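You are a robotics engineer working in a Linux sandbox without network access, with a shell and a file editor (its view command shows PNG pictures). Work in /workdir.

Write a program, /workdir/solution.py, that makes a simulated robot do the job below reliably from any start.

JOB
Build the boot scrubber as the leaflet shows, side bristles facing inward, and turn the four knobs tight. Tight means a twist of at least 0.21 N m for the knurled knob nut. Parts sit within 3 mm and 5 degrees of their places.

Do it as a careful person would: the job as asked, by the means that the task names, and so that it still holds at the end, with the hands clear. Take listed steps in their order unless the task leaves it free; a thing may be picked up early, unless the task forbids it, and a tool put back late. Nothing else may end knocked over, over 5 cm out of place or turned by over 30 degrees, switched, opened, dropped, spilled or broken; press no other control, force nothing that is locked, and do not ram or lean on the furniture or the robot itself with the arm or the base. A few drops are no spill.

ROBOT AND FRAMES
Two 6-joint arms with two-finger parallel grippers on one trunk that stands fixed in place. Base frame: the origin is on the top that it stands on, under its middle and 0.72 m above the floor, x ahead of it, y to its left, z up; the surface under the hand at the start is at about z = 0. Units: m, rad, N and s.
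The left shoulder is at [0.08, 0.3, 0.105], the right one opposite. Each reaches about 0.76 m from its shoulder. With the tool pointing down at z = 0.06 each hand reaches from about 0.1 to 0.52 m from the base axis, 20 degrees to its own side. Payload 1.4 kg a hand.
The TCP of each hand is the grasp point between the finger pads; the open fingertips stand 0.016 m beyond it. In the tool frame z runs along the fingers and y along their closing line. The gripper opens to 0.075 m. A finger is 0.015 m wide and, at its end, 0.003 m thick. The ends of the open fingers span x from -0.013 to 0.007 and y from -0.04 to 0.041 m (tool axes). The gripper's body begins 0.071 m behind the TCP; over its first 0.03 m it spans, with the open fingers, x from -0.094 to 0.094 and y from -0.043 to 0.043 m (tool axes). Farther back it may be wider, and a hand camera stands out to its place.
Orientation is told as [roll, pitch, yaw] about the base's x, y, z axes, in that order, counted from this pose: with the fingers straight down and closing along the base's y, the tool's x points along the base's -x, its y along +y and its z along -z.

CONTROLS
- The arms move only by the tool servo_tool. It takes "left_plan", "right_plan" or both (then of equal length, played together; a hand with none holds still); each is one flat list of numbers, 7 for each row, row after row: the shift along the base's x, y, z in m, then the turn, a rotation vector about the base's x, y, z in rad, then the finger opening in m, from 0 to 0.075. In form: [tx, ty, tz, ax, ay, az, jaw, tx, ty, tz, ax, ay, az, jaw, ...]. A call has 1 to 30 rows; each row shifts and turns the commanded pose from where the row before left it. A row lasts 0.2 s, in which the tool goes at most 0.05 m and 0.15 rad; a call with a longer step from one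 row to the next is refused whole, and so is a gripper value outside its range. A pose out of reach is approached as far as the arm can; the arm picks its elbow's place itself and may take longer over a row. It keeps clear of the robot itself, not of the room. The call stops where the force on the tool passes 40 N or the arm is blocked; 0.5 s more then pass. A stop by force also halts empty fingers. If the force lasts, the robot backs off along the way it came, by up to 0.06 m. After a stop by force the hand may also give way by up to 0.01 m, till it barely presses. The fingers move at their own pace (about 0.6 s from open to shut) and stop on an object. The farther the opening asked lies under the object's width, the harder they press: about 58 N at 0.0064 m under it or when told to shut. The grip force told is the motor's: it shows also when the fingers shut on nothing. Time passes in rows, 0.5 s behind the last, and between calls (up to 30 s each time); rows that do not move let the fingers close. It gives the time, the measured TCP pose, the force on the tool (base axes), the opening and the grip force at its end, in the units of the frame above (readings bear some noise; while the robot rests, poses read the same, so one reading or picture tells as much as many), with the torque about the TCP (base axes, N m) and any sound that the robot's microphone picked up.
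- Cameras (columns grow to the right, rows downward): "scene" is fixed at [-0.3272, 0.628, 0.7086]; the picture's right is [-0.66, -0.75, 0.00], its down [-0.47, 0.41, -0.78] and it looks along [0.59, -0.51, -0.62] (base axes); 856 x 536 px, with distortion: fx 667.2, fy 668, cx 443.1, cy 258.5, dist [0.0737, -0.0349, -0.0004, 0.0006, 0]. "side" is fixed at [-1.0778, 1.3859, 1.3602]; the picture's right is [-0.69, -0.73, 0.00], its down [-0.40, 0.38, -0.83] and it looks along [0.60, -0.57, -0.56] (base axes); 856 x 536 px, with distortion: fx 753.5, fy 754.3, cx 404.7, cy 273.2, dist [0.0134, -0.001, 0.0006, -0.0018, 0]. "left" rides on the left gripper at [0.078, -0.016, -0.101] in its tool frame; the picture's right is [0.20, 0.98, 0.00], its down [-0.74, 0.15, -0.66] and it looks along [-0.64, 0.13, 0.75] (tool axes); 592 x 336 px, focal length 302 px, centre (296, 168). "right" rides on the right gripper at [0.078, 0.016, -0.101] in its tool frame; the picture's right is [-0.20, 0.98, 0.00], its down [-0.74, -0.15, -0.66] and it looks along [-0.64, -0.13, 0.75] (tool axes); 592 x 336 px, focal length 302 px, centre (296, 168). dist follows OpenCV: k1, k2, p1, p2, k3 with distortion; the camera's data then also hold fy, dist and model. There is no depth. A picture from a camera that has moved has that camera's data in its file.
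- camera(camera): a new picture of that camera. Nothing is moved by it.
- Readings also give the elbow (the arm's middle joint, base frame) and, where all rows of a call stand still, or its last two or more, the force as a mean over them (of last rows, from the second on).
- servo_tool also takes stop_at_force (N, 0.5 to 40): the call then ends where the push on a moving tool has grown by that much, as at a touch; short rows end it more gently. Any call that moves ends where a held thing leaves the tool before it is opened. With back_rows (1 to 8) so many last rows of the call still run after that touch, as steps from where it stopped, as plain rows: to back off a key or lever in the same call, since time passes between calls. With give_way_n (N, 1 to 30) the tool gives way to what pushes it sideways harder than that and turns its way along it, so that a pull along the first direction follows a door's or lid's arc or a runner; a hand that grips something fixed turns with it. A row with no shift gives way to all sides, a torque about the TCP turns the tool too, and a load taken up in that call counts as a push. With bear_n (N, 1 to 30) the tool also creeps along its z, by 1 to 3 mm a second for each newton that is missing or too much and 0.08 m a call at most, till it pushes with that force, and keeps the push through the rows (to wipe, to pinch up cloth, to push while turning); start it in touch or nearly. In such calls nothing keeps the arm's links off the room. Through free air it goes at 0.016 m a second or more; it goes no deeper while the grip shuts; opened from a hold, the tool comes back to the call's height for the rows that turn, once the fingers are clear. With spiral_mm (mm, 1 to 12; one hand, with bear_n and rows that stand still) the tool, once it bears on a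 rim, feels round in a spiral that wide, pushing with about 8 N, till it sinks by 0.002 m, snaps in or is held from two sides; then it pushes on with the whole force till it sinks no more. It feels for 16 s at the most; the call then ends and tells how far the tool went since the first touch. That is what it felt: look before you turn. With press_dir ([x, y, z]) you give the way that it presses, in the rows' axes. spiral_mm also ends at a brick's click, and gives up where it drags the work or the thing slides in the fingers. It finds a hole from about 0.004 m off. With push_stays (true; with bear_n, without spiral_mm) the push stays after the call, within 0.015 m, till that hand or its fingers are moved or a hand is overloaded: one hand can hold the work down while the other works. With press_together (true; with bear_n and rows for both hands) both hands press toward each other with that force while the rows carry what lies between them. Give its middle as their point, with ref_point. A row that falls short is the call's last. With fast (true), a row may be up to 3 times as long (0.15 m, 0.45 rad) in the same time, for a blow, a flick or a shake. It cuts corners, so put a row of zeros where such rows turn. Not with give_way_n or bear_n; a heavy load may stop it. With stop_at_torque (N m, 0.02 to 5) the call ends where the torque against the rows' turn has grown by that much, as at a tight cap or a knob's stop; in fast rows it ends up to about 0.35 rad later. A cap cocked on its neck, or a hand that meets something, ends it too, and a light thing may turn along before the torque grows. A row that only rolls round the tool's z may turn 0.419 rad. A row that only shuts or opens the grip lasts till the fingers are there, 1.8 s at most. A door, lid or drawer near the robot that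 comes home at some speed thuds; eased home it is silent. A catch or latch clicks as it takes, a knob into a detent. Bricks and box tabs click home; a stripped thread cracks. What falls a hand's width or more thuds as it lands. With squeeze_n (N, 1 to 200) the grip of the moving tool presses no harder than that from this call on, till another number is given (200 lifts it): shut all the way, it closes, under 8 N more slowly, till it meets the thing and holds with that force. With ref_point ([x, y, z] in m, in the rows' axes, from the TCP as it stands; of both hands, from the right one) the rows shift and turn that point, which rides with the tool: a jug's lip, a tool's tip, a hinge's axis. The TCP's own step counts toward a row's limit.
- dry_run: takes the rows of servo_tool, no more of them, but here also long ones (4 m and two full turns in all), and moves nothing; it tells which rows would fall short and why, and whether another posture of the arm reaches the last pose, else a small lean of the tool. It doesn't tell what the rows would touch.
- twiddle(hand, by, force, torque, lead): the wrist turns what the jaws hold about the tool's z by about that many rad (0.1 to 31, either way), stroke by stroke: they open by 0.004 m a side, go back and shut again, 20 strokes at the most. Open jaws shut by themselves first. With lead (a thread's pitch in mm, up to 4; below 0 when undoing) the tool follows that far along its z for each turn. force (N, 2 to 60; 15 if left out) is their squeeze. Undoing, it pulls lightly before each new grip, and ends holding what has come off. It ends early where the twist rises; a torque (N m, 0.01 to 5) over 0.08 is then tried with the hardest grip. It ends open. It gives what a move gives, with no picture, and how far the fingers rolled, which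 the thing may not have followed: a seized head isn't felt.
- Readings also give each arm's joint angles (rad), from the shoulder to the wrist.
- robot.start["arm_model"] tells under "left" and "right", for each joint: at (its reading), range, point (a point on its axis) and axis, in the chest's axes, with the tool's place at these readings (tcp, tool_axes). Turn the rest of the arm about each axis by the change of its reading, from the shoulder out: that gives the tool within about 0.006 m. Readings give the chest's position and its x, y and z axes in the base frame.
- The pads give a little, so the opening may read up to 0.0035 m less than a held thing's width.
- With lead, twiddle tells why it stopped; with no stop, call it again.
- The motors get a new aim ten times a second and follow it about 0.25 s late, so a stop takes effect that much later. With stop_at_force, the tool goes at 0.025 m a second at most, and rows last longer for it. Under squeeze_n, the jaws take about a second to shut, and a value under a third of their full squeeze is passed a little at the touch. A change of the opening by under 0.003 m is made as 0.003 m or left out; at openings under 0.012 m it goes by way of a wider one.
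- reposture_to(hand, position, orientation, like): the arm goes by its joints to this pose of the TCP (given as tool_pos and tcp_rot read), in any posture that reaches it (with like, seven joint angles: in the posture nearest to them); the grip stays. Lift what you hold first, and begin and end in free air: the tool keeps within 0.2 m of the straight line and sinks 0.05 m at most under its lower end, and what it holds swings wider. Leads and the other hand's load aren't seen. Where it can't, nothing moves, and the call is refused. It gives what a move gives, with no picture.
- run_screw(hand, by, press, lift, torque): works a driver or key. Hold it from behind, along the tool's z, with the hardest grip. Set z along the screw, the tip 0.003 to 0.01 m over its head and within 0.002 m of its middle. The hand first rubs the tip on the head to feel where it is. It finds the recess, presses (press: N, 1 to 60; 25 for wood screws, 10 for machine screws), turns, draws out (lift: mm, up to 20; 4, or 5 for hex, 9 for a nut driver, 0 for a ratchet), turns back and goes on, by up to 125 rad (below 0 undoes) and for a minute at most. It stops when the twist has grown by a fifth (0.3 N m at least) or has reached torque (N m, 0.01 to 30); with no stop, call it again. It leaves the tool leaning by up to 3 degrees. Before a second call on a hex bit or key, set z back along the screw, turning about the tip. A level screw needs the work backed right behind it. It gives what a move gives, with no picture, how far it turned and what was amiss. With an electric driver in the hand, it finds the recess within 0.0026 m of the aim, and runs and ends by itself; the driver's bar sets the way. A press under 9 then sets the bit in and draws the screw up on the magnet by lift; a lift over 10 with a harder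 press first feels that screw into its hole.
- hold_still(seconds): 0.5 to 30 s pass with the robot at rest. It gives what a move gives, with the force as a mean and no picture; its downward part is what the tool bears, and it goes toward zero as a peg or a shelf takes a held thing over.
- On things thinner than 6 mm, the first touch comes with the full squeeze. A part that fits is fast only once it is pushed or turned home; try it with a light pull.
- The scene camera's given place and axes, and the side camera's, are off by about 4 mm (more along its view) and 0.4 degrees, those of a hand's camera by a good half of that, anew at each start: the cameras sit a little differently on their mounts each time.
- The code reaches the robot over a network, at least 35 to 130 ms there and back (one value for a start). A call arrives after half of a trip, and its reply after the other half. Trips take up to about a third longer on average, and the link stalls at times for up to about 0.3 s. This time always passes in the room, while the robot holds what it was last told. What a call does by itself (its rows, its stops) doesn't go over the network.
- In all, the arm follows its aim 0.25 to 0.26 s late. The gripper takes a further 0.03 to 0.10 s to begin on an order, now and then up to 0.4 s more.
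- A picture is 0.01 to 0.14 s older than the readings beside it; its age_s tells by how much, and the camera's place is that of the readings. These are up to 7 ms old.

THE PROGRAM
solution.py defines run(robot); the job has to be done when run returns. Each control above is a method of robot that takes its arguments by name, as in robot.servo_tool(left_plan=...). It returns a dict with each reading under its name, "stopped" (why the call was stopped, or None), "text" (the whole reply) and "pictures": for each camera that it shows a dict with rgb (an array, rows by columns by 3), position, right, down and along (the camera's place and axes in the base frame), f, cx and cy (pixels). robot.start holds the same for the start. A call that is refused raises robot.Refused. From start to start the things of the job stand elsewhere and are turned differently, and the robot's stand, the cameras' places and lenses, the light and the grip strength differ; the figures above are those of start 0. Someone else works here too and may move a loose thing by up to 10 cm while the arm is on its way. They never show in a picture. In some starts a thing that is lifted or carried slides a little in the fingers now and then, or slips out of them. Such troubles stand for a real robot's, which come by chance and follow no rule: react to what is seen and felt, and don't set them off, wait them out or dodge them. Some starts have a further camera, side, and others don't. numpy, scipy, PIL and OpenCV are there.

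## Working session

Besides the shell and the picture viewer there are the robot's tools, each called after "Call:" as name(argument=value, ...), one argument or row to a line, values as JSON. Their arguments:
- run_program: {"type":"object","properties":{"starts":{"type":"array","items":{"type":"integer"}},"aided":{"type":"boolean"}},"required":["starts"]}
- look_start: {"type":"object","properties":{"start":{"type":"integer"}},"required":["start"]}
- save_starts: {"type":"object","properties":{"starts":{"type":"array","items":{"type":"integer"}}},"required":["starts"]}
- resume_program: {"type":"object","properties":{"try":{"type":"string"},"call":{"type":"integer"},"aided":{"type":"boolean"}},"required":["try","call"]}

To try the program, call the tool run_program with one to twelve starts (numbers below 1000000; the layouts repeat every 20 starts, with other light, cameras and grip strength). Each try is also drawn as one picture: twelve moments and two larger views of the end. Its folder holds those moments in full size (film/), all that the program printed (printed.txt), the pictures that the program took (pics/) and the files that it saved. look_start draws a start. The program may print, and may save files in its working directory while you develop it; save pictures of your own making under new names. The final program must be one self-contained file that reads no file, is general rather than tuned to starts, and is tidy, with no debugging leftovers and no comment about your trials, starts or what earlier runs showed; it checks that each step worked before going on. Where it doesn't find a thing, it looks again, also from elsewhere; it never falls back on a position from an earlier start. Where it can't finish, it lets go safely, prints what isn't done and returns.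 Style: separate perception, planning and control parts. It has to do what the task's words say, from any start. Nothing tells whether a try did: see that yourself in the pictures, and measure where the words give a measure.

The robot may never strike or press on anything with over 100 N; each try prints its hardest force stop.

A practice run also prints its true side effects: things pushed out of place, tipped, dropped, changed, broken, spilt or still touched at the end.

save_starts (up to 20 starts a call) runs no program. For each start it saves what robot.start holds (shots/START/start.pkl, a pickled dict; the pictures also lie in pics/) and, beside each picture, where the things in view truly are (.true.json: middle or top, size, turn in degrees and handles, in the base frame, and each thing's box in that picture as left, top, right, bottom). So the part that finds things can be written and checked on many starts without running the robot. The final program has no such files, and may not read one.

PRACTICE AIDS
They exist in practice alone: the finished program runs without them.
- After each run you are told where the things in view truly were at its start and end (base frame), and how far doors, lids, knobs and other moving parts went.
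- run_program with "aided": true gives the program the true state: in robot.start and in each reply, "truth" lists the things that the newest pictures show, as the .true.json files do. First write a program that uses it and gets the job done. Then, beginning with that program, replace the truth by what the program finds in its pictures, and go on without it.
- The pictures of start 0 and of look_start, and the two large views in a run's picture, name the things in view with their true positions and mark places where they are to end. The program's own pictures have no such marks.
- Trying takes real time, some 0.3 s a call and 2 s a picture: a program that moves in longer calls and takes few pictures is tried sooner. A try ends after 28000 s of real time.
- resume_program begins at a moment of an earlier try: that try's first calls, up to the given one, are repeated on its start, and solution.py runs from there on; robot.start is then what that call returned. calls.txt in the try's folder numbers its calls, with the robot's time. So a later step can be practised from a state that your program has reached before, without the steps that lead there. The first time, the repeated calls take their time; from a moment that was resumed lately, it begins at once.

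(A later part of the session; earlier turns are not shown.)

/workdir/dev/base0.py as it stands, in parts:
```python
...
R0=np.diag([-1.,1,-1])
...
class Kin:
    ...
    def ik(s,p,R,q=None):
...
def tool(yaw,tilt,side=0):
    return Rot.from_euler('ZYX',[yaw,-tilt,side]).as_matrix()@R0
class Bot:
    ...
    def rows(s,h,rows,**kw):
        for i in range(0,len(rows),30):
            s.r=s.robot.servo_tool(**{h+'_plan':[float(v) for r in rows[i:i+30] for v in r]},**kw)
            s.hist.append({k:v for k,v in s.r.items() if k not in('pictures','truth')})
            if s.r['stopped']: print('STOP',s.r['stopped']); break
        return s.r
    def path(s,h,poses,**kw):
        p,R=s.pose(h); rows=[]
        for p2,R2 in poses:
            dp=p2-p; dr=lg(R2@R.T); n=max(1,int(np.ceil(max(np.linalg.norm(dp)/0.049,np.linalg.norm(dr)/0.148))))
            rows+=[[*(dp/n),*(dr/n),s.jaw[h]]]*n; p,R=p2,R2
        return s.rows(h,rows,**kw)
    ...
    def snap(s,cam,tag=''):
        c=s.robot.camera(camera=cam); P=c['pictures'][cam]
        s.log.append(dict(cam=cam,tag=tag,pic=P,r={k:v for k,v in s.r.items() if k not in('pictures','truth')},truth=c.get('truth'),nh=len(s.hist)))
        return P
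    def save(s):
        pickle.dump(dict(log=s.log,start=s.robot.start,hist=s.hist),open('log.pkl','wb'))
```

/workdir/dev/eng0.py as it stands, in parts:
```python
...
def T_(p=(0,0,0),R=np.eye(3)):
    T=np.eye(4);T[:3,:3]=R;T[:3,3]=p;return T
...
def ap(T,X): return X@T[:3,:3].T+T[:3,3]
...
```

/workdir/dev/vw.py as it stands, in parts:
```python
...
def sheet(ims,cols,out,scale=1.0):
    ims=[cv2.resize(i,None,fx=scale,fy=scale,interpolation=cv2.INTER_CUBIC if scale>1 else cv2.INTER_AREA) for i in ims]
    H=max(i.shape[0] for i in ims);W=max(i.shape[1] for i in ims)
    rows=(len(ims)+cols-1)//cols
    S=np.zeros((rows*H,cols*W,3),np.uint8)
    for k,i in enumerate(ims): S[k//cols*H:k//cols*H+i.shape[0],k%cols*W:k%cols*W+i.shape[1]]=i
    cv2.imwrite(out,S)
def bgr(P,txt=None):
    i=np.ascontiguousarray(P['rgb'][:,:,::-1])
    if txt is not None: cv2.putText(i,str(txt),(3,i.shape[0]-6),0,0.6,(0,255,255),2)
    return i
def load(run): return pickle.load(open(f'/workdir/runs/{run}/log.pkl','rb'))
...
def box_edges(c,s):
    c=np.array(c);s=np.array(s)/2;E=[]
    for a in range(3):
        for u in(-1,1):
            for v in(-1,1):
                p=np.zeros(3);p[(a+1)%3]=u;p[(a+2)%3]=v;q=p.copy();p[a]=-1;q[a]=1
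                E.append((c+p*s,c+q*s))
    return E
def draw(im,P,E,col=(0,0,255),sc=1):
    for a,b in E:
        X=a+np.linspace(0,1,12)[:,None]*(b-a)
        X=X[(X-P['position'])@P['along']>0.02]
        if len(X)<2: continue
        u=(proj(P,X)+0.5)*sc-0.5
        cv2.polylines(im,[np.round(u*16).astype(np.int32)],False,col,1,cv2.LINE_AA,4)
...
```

View /workdir/v/a.png

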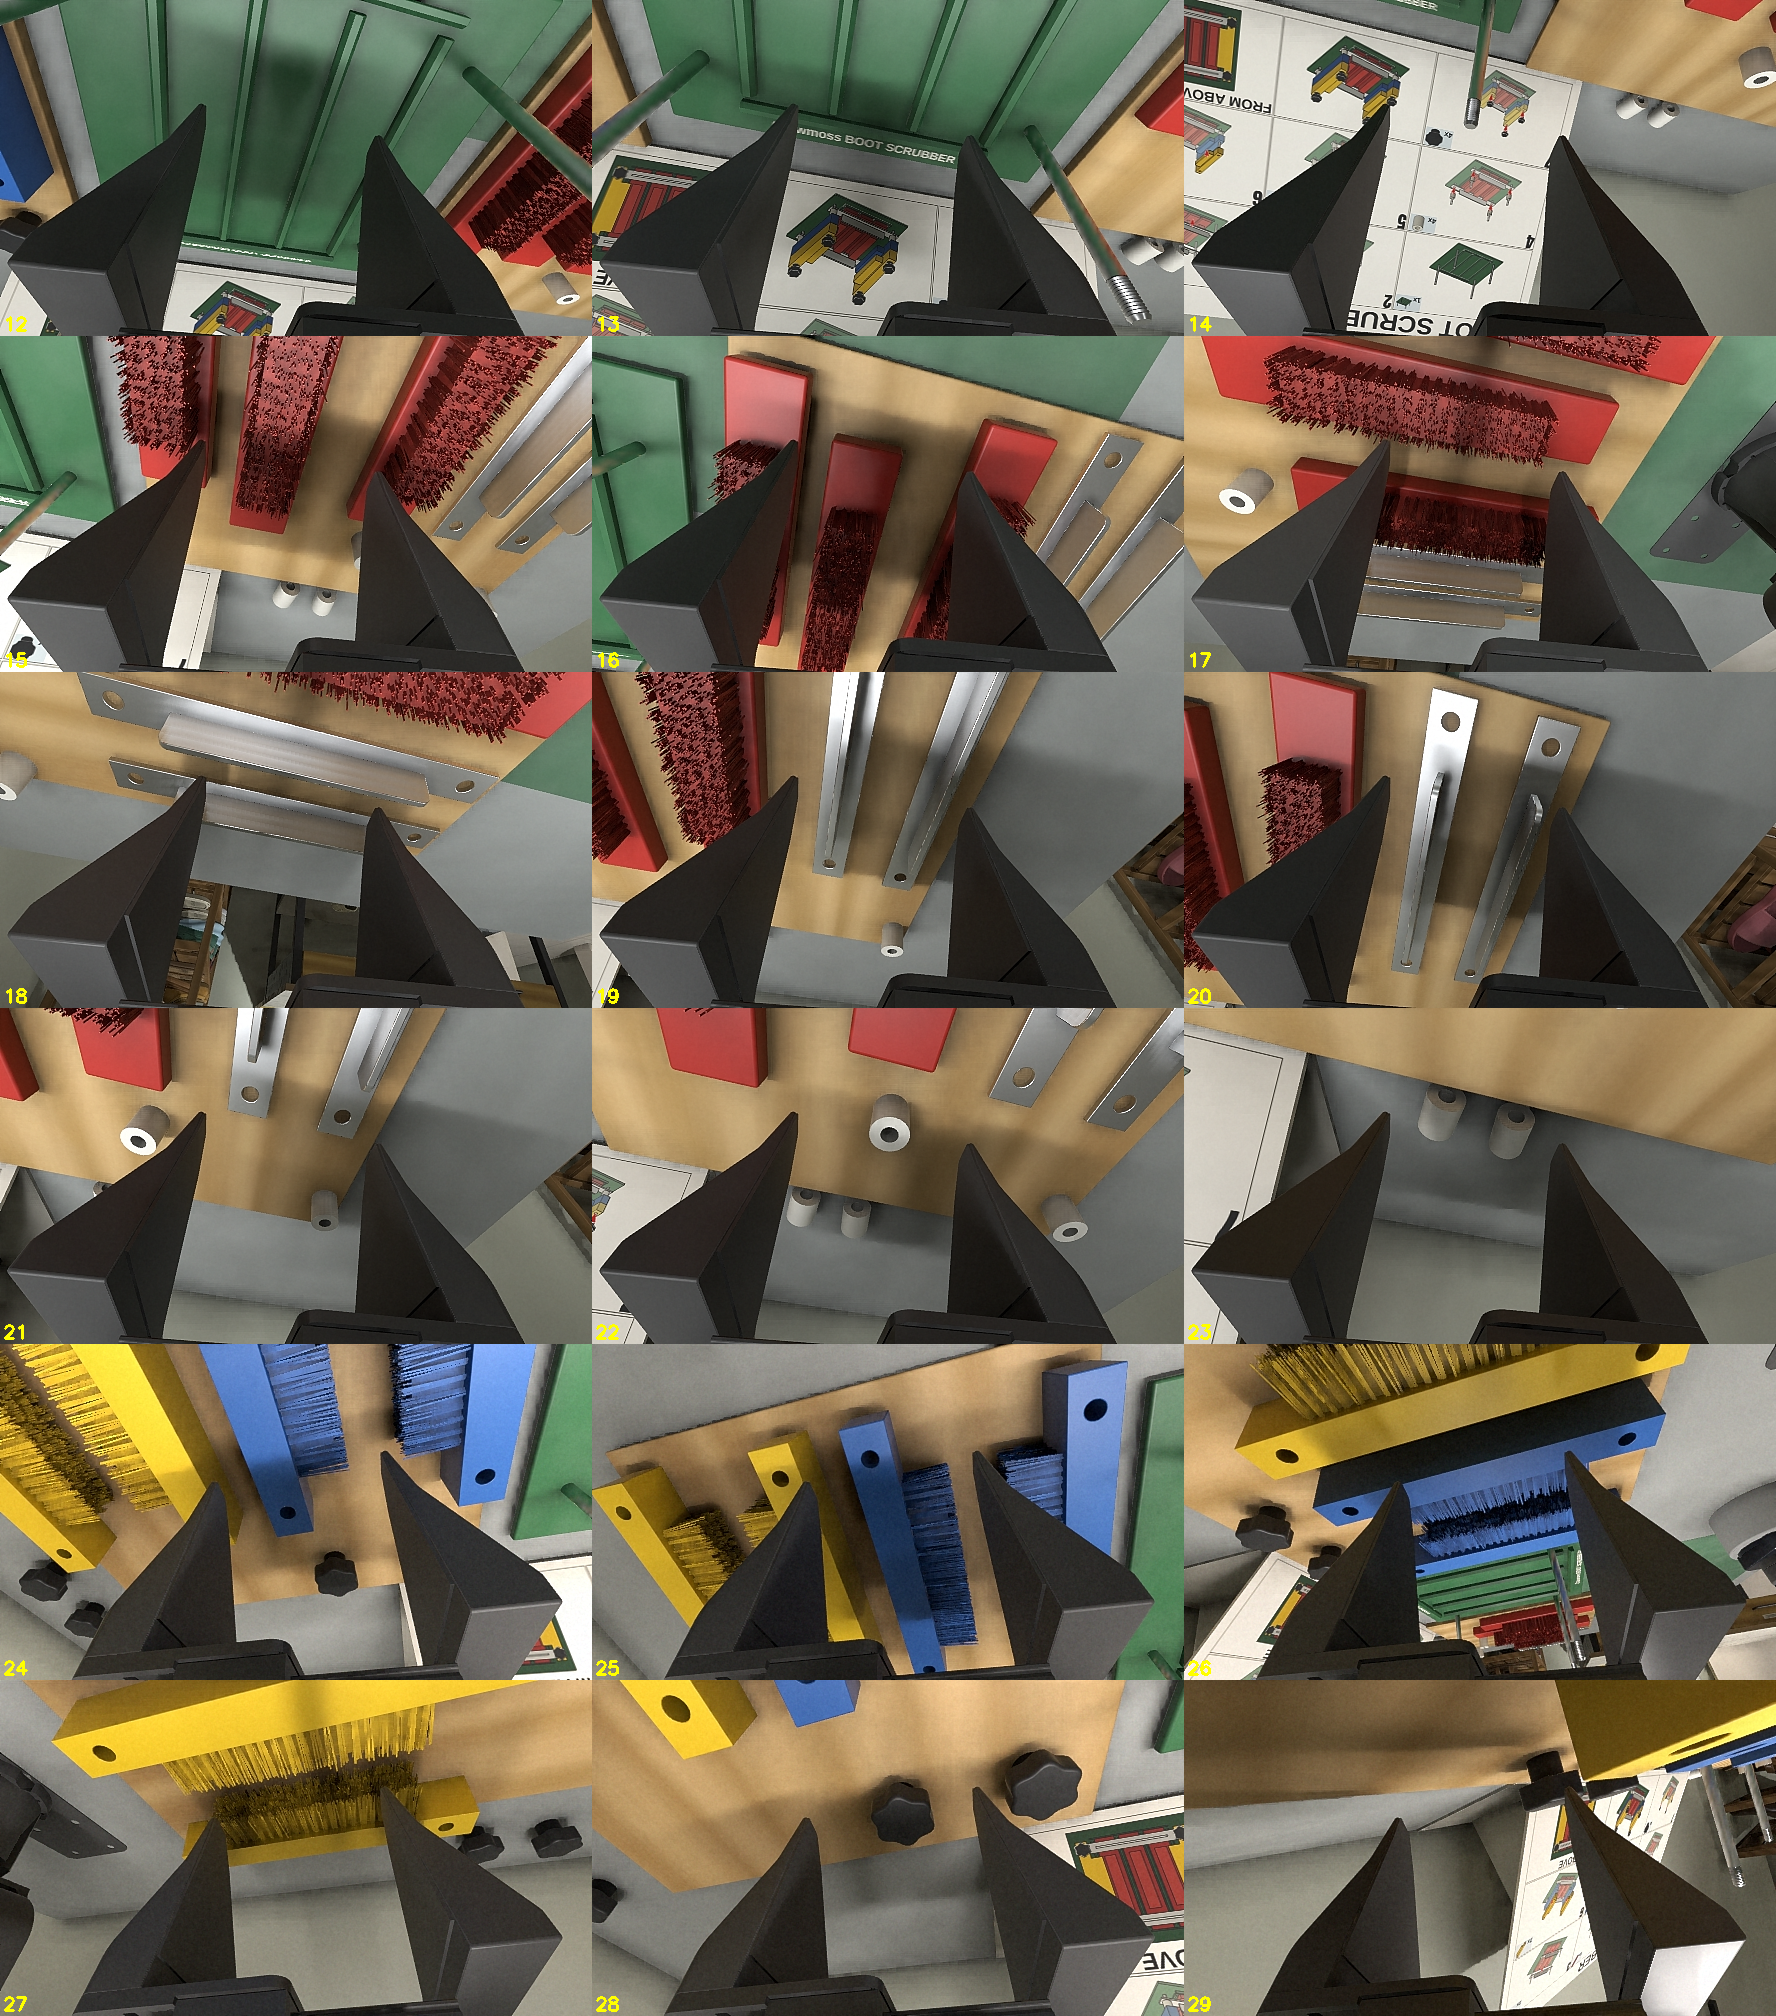

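```bash
cd /workdir/dev; python3 -c "
from vw import *
L=load('005_start0')['log']
def c(i,x,y,g=1):
    im=bgr(L[i]['pic'])[y:y+100,x:x+150]
    return (255*(im/255.)**g).astype(np.uint8)
sheet([c(28,380,50,0.55),c(29,300,50,0.55),c(13,442,236),c(22,220,65),c(23,215,60),c(12,330,0),c(18,60,0),c(20,200,10),c(16,200,90)],3,'../v/a.png',4)
"
```

```text
(no output)
```

View /workdir/v/a.png

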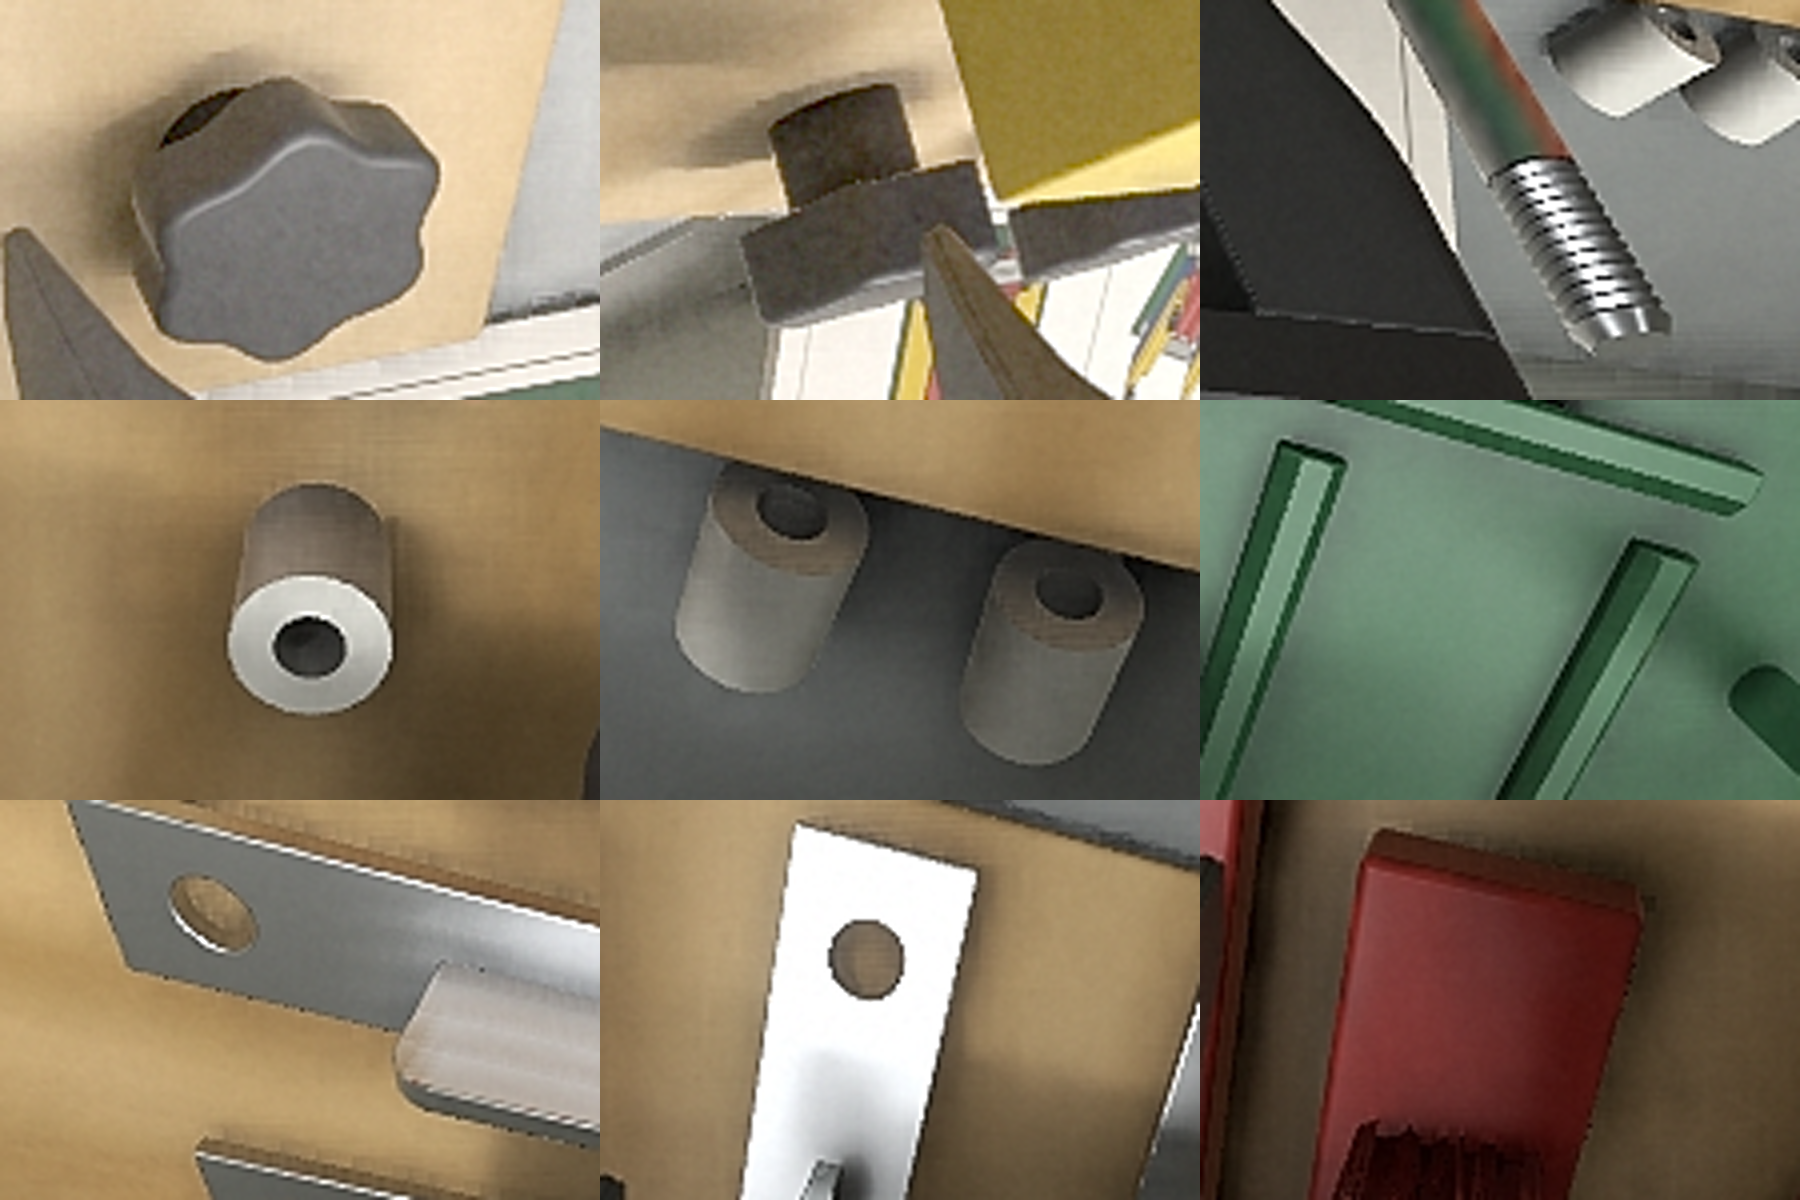

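```bash
cd /workdir; cat dev/base0.py > solution.py; cat >> solution.py <<'EOF'
def run(robot):
    b=Bot(robot)
    def go(h,p,R,tag=None,cam=None):
        try: b.go(h,p,R)
        except AssertionError as e: print('unreach',h,p,e); return
        if tag: b.snap(cam or h,tag)
    go('right',[0.3,-0.3,0.22],tool(0,0.35))
    go('left',[0.3,0.3,0.22],tool(0,0.35))
    base=np.array([0.325,0.058,0.01]); rng=np.random.default_rng(2)
    go('right',[0.3,-0.06,0.27],tool(1.57,0.9,0.5))
    for jaw in(0.075,0.03,0.0):
        b.jaw['left']=jaw
        for yaw in(0,1.57,-1.57,0.8):
            go('left',[0.3,0.15,0.16],Rot.from_euler('y',-0.15).as_matrix()@tool(yaw,0),'grip','right')
        b.snap('left','own')
    b.jaw['left']=0.0
    go('right',[0.3,-0.3,0.22],tool(0,0.35))
    go('left',[0.25,0.2,0.2],tool(0,0.35))
    go('left',[0.15,0.10,0.16],tool(0,0.2))
    go('left',[0.15,0.10,0.021],tool(0,0.0))
    r=b.rows('left',[[0.005,0,0,0,0,0,0]]*12,stop_at_force=20); print(r['left_tool_pos'],r['left_wrist_force'])
    b.snap('left')
    go('left',[0.15,0.10,0.1],tool(0,0.0))
    b.save()
EOF
python3 - <<'EOF'
import sys; sys.path.insert(0,'/workdir/dev')
from base0 import *
d=pickle.load(open('/workdir/shots/0/start.pkl','rb'))
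k=Kin(d['arm_model']['right'],np.array([0,0,0.105]))
print(k.ik(np.array([0.3,-0.06,0.27]),tool(1.57,0.9,0.5)),k.ik(np.array([0.3,-0.06,0.27]),tool(1.57,0.9,-0.5)))
EOF
```

```text
(array([ 0.44652727,  0.56730775,  0.65873853,  2.158094  ,  0.59673146,
       -1.49785452]), np.float64(1.692300012715855e-07), np.float64(-0.6222040048637776)) (array([ 0.76272767, -0.3773907 ,  1.84208988,  0.69225493,  1.40491546,
       -0.47275264]), np.float64(2.952895140652997e-08), np.float64(0.8436350740467702))
```

```bash
cd /workdir; sed -i 's/tool(1.57,0.9,0.5)/tool(1.57,0.9,0.0)/' solution.py; python3 - <<'EOF'
import sys; sys.path.insert(0,'/workdir/dev')
from base0 import *
d=pickle.load(open('/workdir/shots/0/start.pkl','rb'))
k=Kin(d['arm_model']['right'],np.array([0,0,0.105]))
print(k.ik(np.array([0.3,-0.03,0.2]),tool(1.57,1.05,0.0)))
EOF
sed -i 's/\[0.3,-0.06,0.27\],tool(1.57,0.9,0.0)/[0.3,-0.05,0.2],tool(1.57,1.05,0.0)/' solution.py
```

```text
(array([ 0.55189699, -0.15328513,  1.92653423,  0.62728635,  0.74026268,
       -0.67886832]), np.float64(3.7028255828028613e-09), np.float64(0.7053526832584728))
```

Call:
run_program(
  starts=[0],
  aided=true,
)

```text
start 0: the program ran to its end; ended at 64 s after 37 calls; force stops 0; side effects: none; picture: runs/006_start0/film.png
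truly, at the start (base frame, m): scrubber base middle [0.325, 0.058, 0.064], turned -90.0 degrees; red sole brush middle [0.28, 0.233, 0.029], turned -90.0 degrees; red sole brush middle [0.28, 0.301, 0.029], turned -90.0 degrees; red sole brush middle [0.28, 0.369, 0.029], turned -90.0 degrees; scraper bar middle [0.28, 0.434, 0.023], turned 0.0 degrees; scraper bar middle [0.28, 0.49, 0.023], turned 0.0 degrees; spacer sleeve middle [0.509, 0.372, 0.009], turned 93.0 degrees; spacer sleeve middle [0.507, 0.333, 0.009], turned -98.0 degrees; spacer sleeve middle [0.416, 0.376, 0.021], turned 26.0 degrees; spacer sleeve middle [0.457, 0.503, 0.021], turned -119.0 degrees; blue side brush middle [0.28, -0.124, 0.025], turned -90.0 degrees; blue side brush middle [0.28, -0.204, 0.025], turned 90.0 degrees; yellow side brush middle [0.28, -0.284, 0.025], turned -90.0 degrees; yellow side brush middle [0.28, -0.364, 0.025], turned 90.0 degrees; knurled knob nut middle [0.445, -0.132, 0.022], turned -90.0 degrees; knurled knob nut middle [0.445, -0.202, 0.022], turned -90.0 degrees
truly, at the end (base frame, m): scrubber base middle [0.325, 0.058, 0.064], turned -90.0 degrees; red sole brush middle [0.28, 0.233, 0.029], turned -90.0 degrees; red sole brush middle [0.28, 0.301, 0.029], turned -90.0 degrees; red sole brush middle [0.28, 0.369, 0.029], turned -90.0 degrees; scraper bar middle [0.28, 0.434, 0.023], turned 0.0 degrees; scraper bar middle [0.28, 0.49, 0.023], turned 0.0 degrees; spacer sleeve middle [0.509, 0.372, 0.009], turned 93.0 degrees; spacer sleeve middle [0.507, 0.333, 0.009], turned -98.0 degrees; spacer sleeve middle [0.416, 0.376, 0.021], turned 26.0 degrees; spacer sleeve middle [0.457, 0.503, 0.021], turned -119.0 degrees; blue side brush middle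 [0.28, -0.124, 0.025], turned -90.0 degrees; blue side brush middle [0.28, -0.204, 0.025], turned 90.0 degrees; yellow side brush middle [0.28, -0.284, 0.025], turned -90.0 degrees; yellow side brush middle [0.28, -0.364, 0.025], turned 90.0 degrees; knurled knob nut middle [0.445, -0.132, 0.022], turned -90.0 degrees; knurled knob nut middle [0.445, -0.202, 0.022], turned -90.0 degrees
[0.1882, 0.1042, 0.021] [-5.9, 0.3, 2.0]
```

```bash
cd /workdir/dev; python3 -c "
from vw import *
from eng0 import *
from base0 import R0
G=load('006_start0');L=G['log']
print(G['hist'][-2]['text'][:900])
out=[]
for i in (0,1,2,3,10,11,12,13):
    l=L[i];P=l['pic'];r=l['r'];Tt=T_(r['left_tool_pos'],Rot.from_euler('xyz',r['left_tcp_rot']).as_matrix()@R0)
    im=(255*(bgr(P,i)/255.)**0.6).astype(np.uint8); im=cv2.resize(im,None,fx=1.5,fy=1.5)
    E=[(ap(Tt,a),ap(Tt,b)) for a,b in box_edges([0,0,-0.086],[0.188,0.086,0.03])]
    draw(im,P,E,sc=1.5); draw(im,P,[(Tt[:3,3],ap(Tt,np.array([0.02,0,0])))],(0,255,0),1.5)
    out.append(im[:,100:788])
sheet(out,3,'../v/a.png')
"
```

```text
clock: 62.9
left_tool_pos: [0.1882, 0.1042, 0.021]
left_tcp_rot: [0.014, 0.091, -0.005]
left_wrist_force: [-5.9, 0.3, 2.0]
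left_wrist_torque: [-0.03, -0.01, -0.01]
left_opening: 0.0
left_finger_force: 40.4
left_joint angles: [0.815, 0.119, 0.0, 2.147, 0.949, 1.515, 0.808]
left_elbow: [0.0949, 0.2629, 0.3668]
right_tool_pos: [0.2999, -0.2987, 0.2194]
right_tcp_rot: [0.003, -0.349, 0.007]
right_wrist_force: [-0.2, 1.3, -1.4]
right_wrist_torque: [0.01, 0.01, 0.01]
right_opening: 0.0749
right_finger_force: 0.1
right_joint angles: [0.002, -0.206, 0.0, 1.623, 1.375, 1.566, -0.003]
right_elbow: [0.0259, -0.3, 0.3631]
left joints allow a turn about the tool's z of: [3.142, -1.222]
chest position: [0.0001, 0.0001, 0.1051]
chest axes: [[1.0, 0.0, 0.0], [0.0, 1.0, 0.0], [0.0, 0.0, 1.0]]
```

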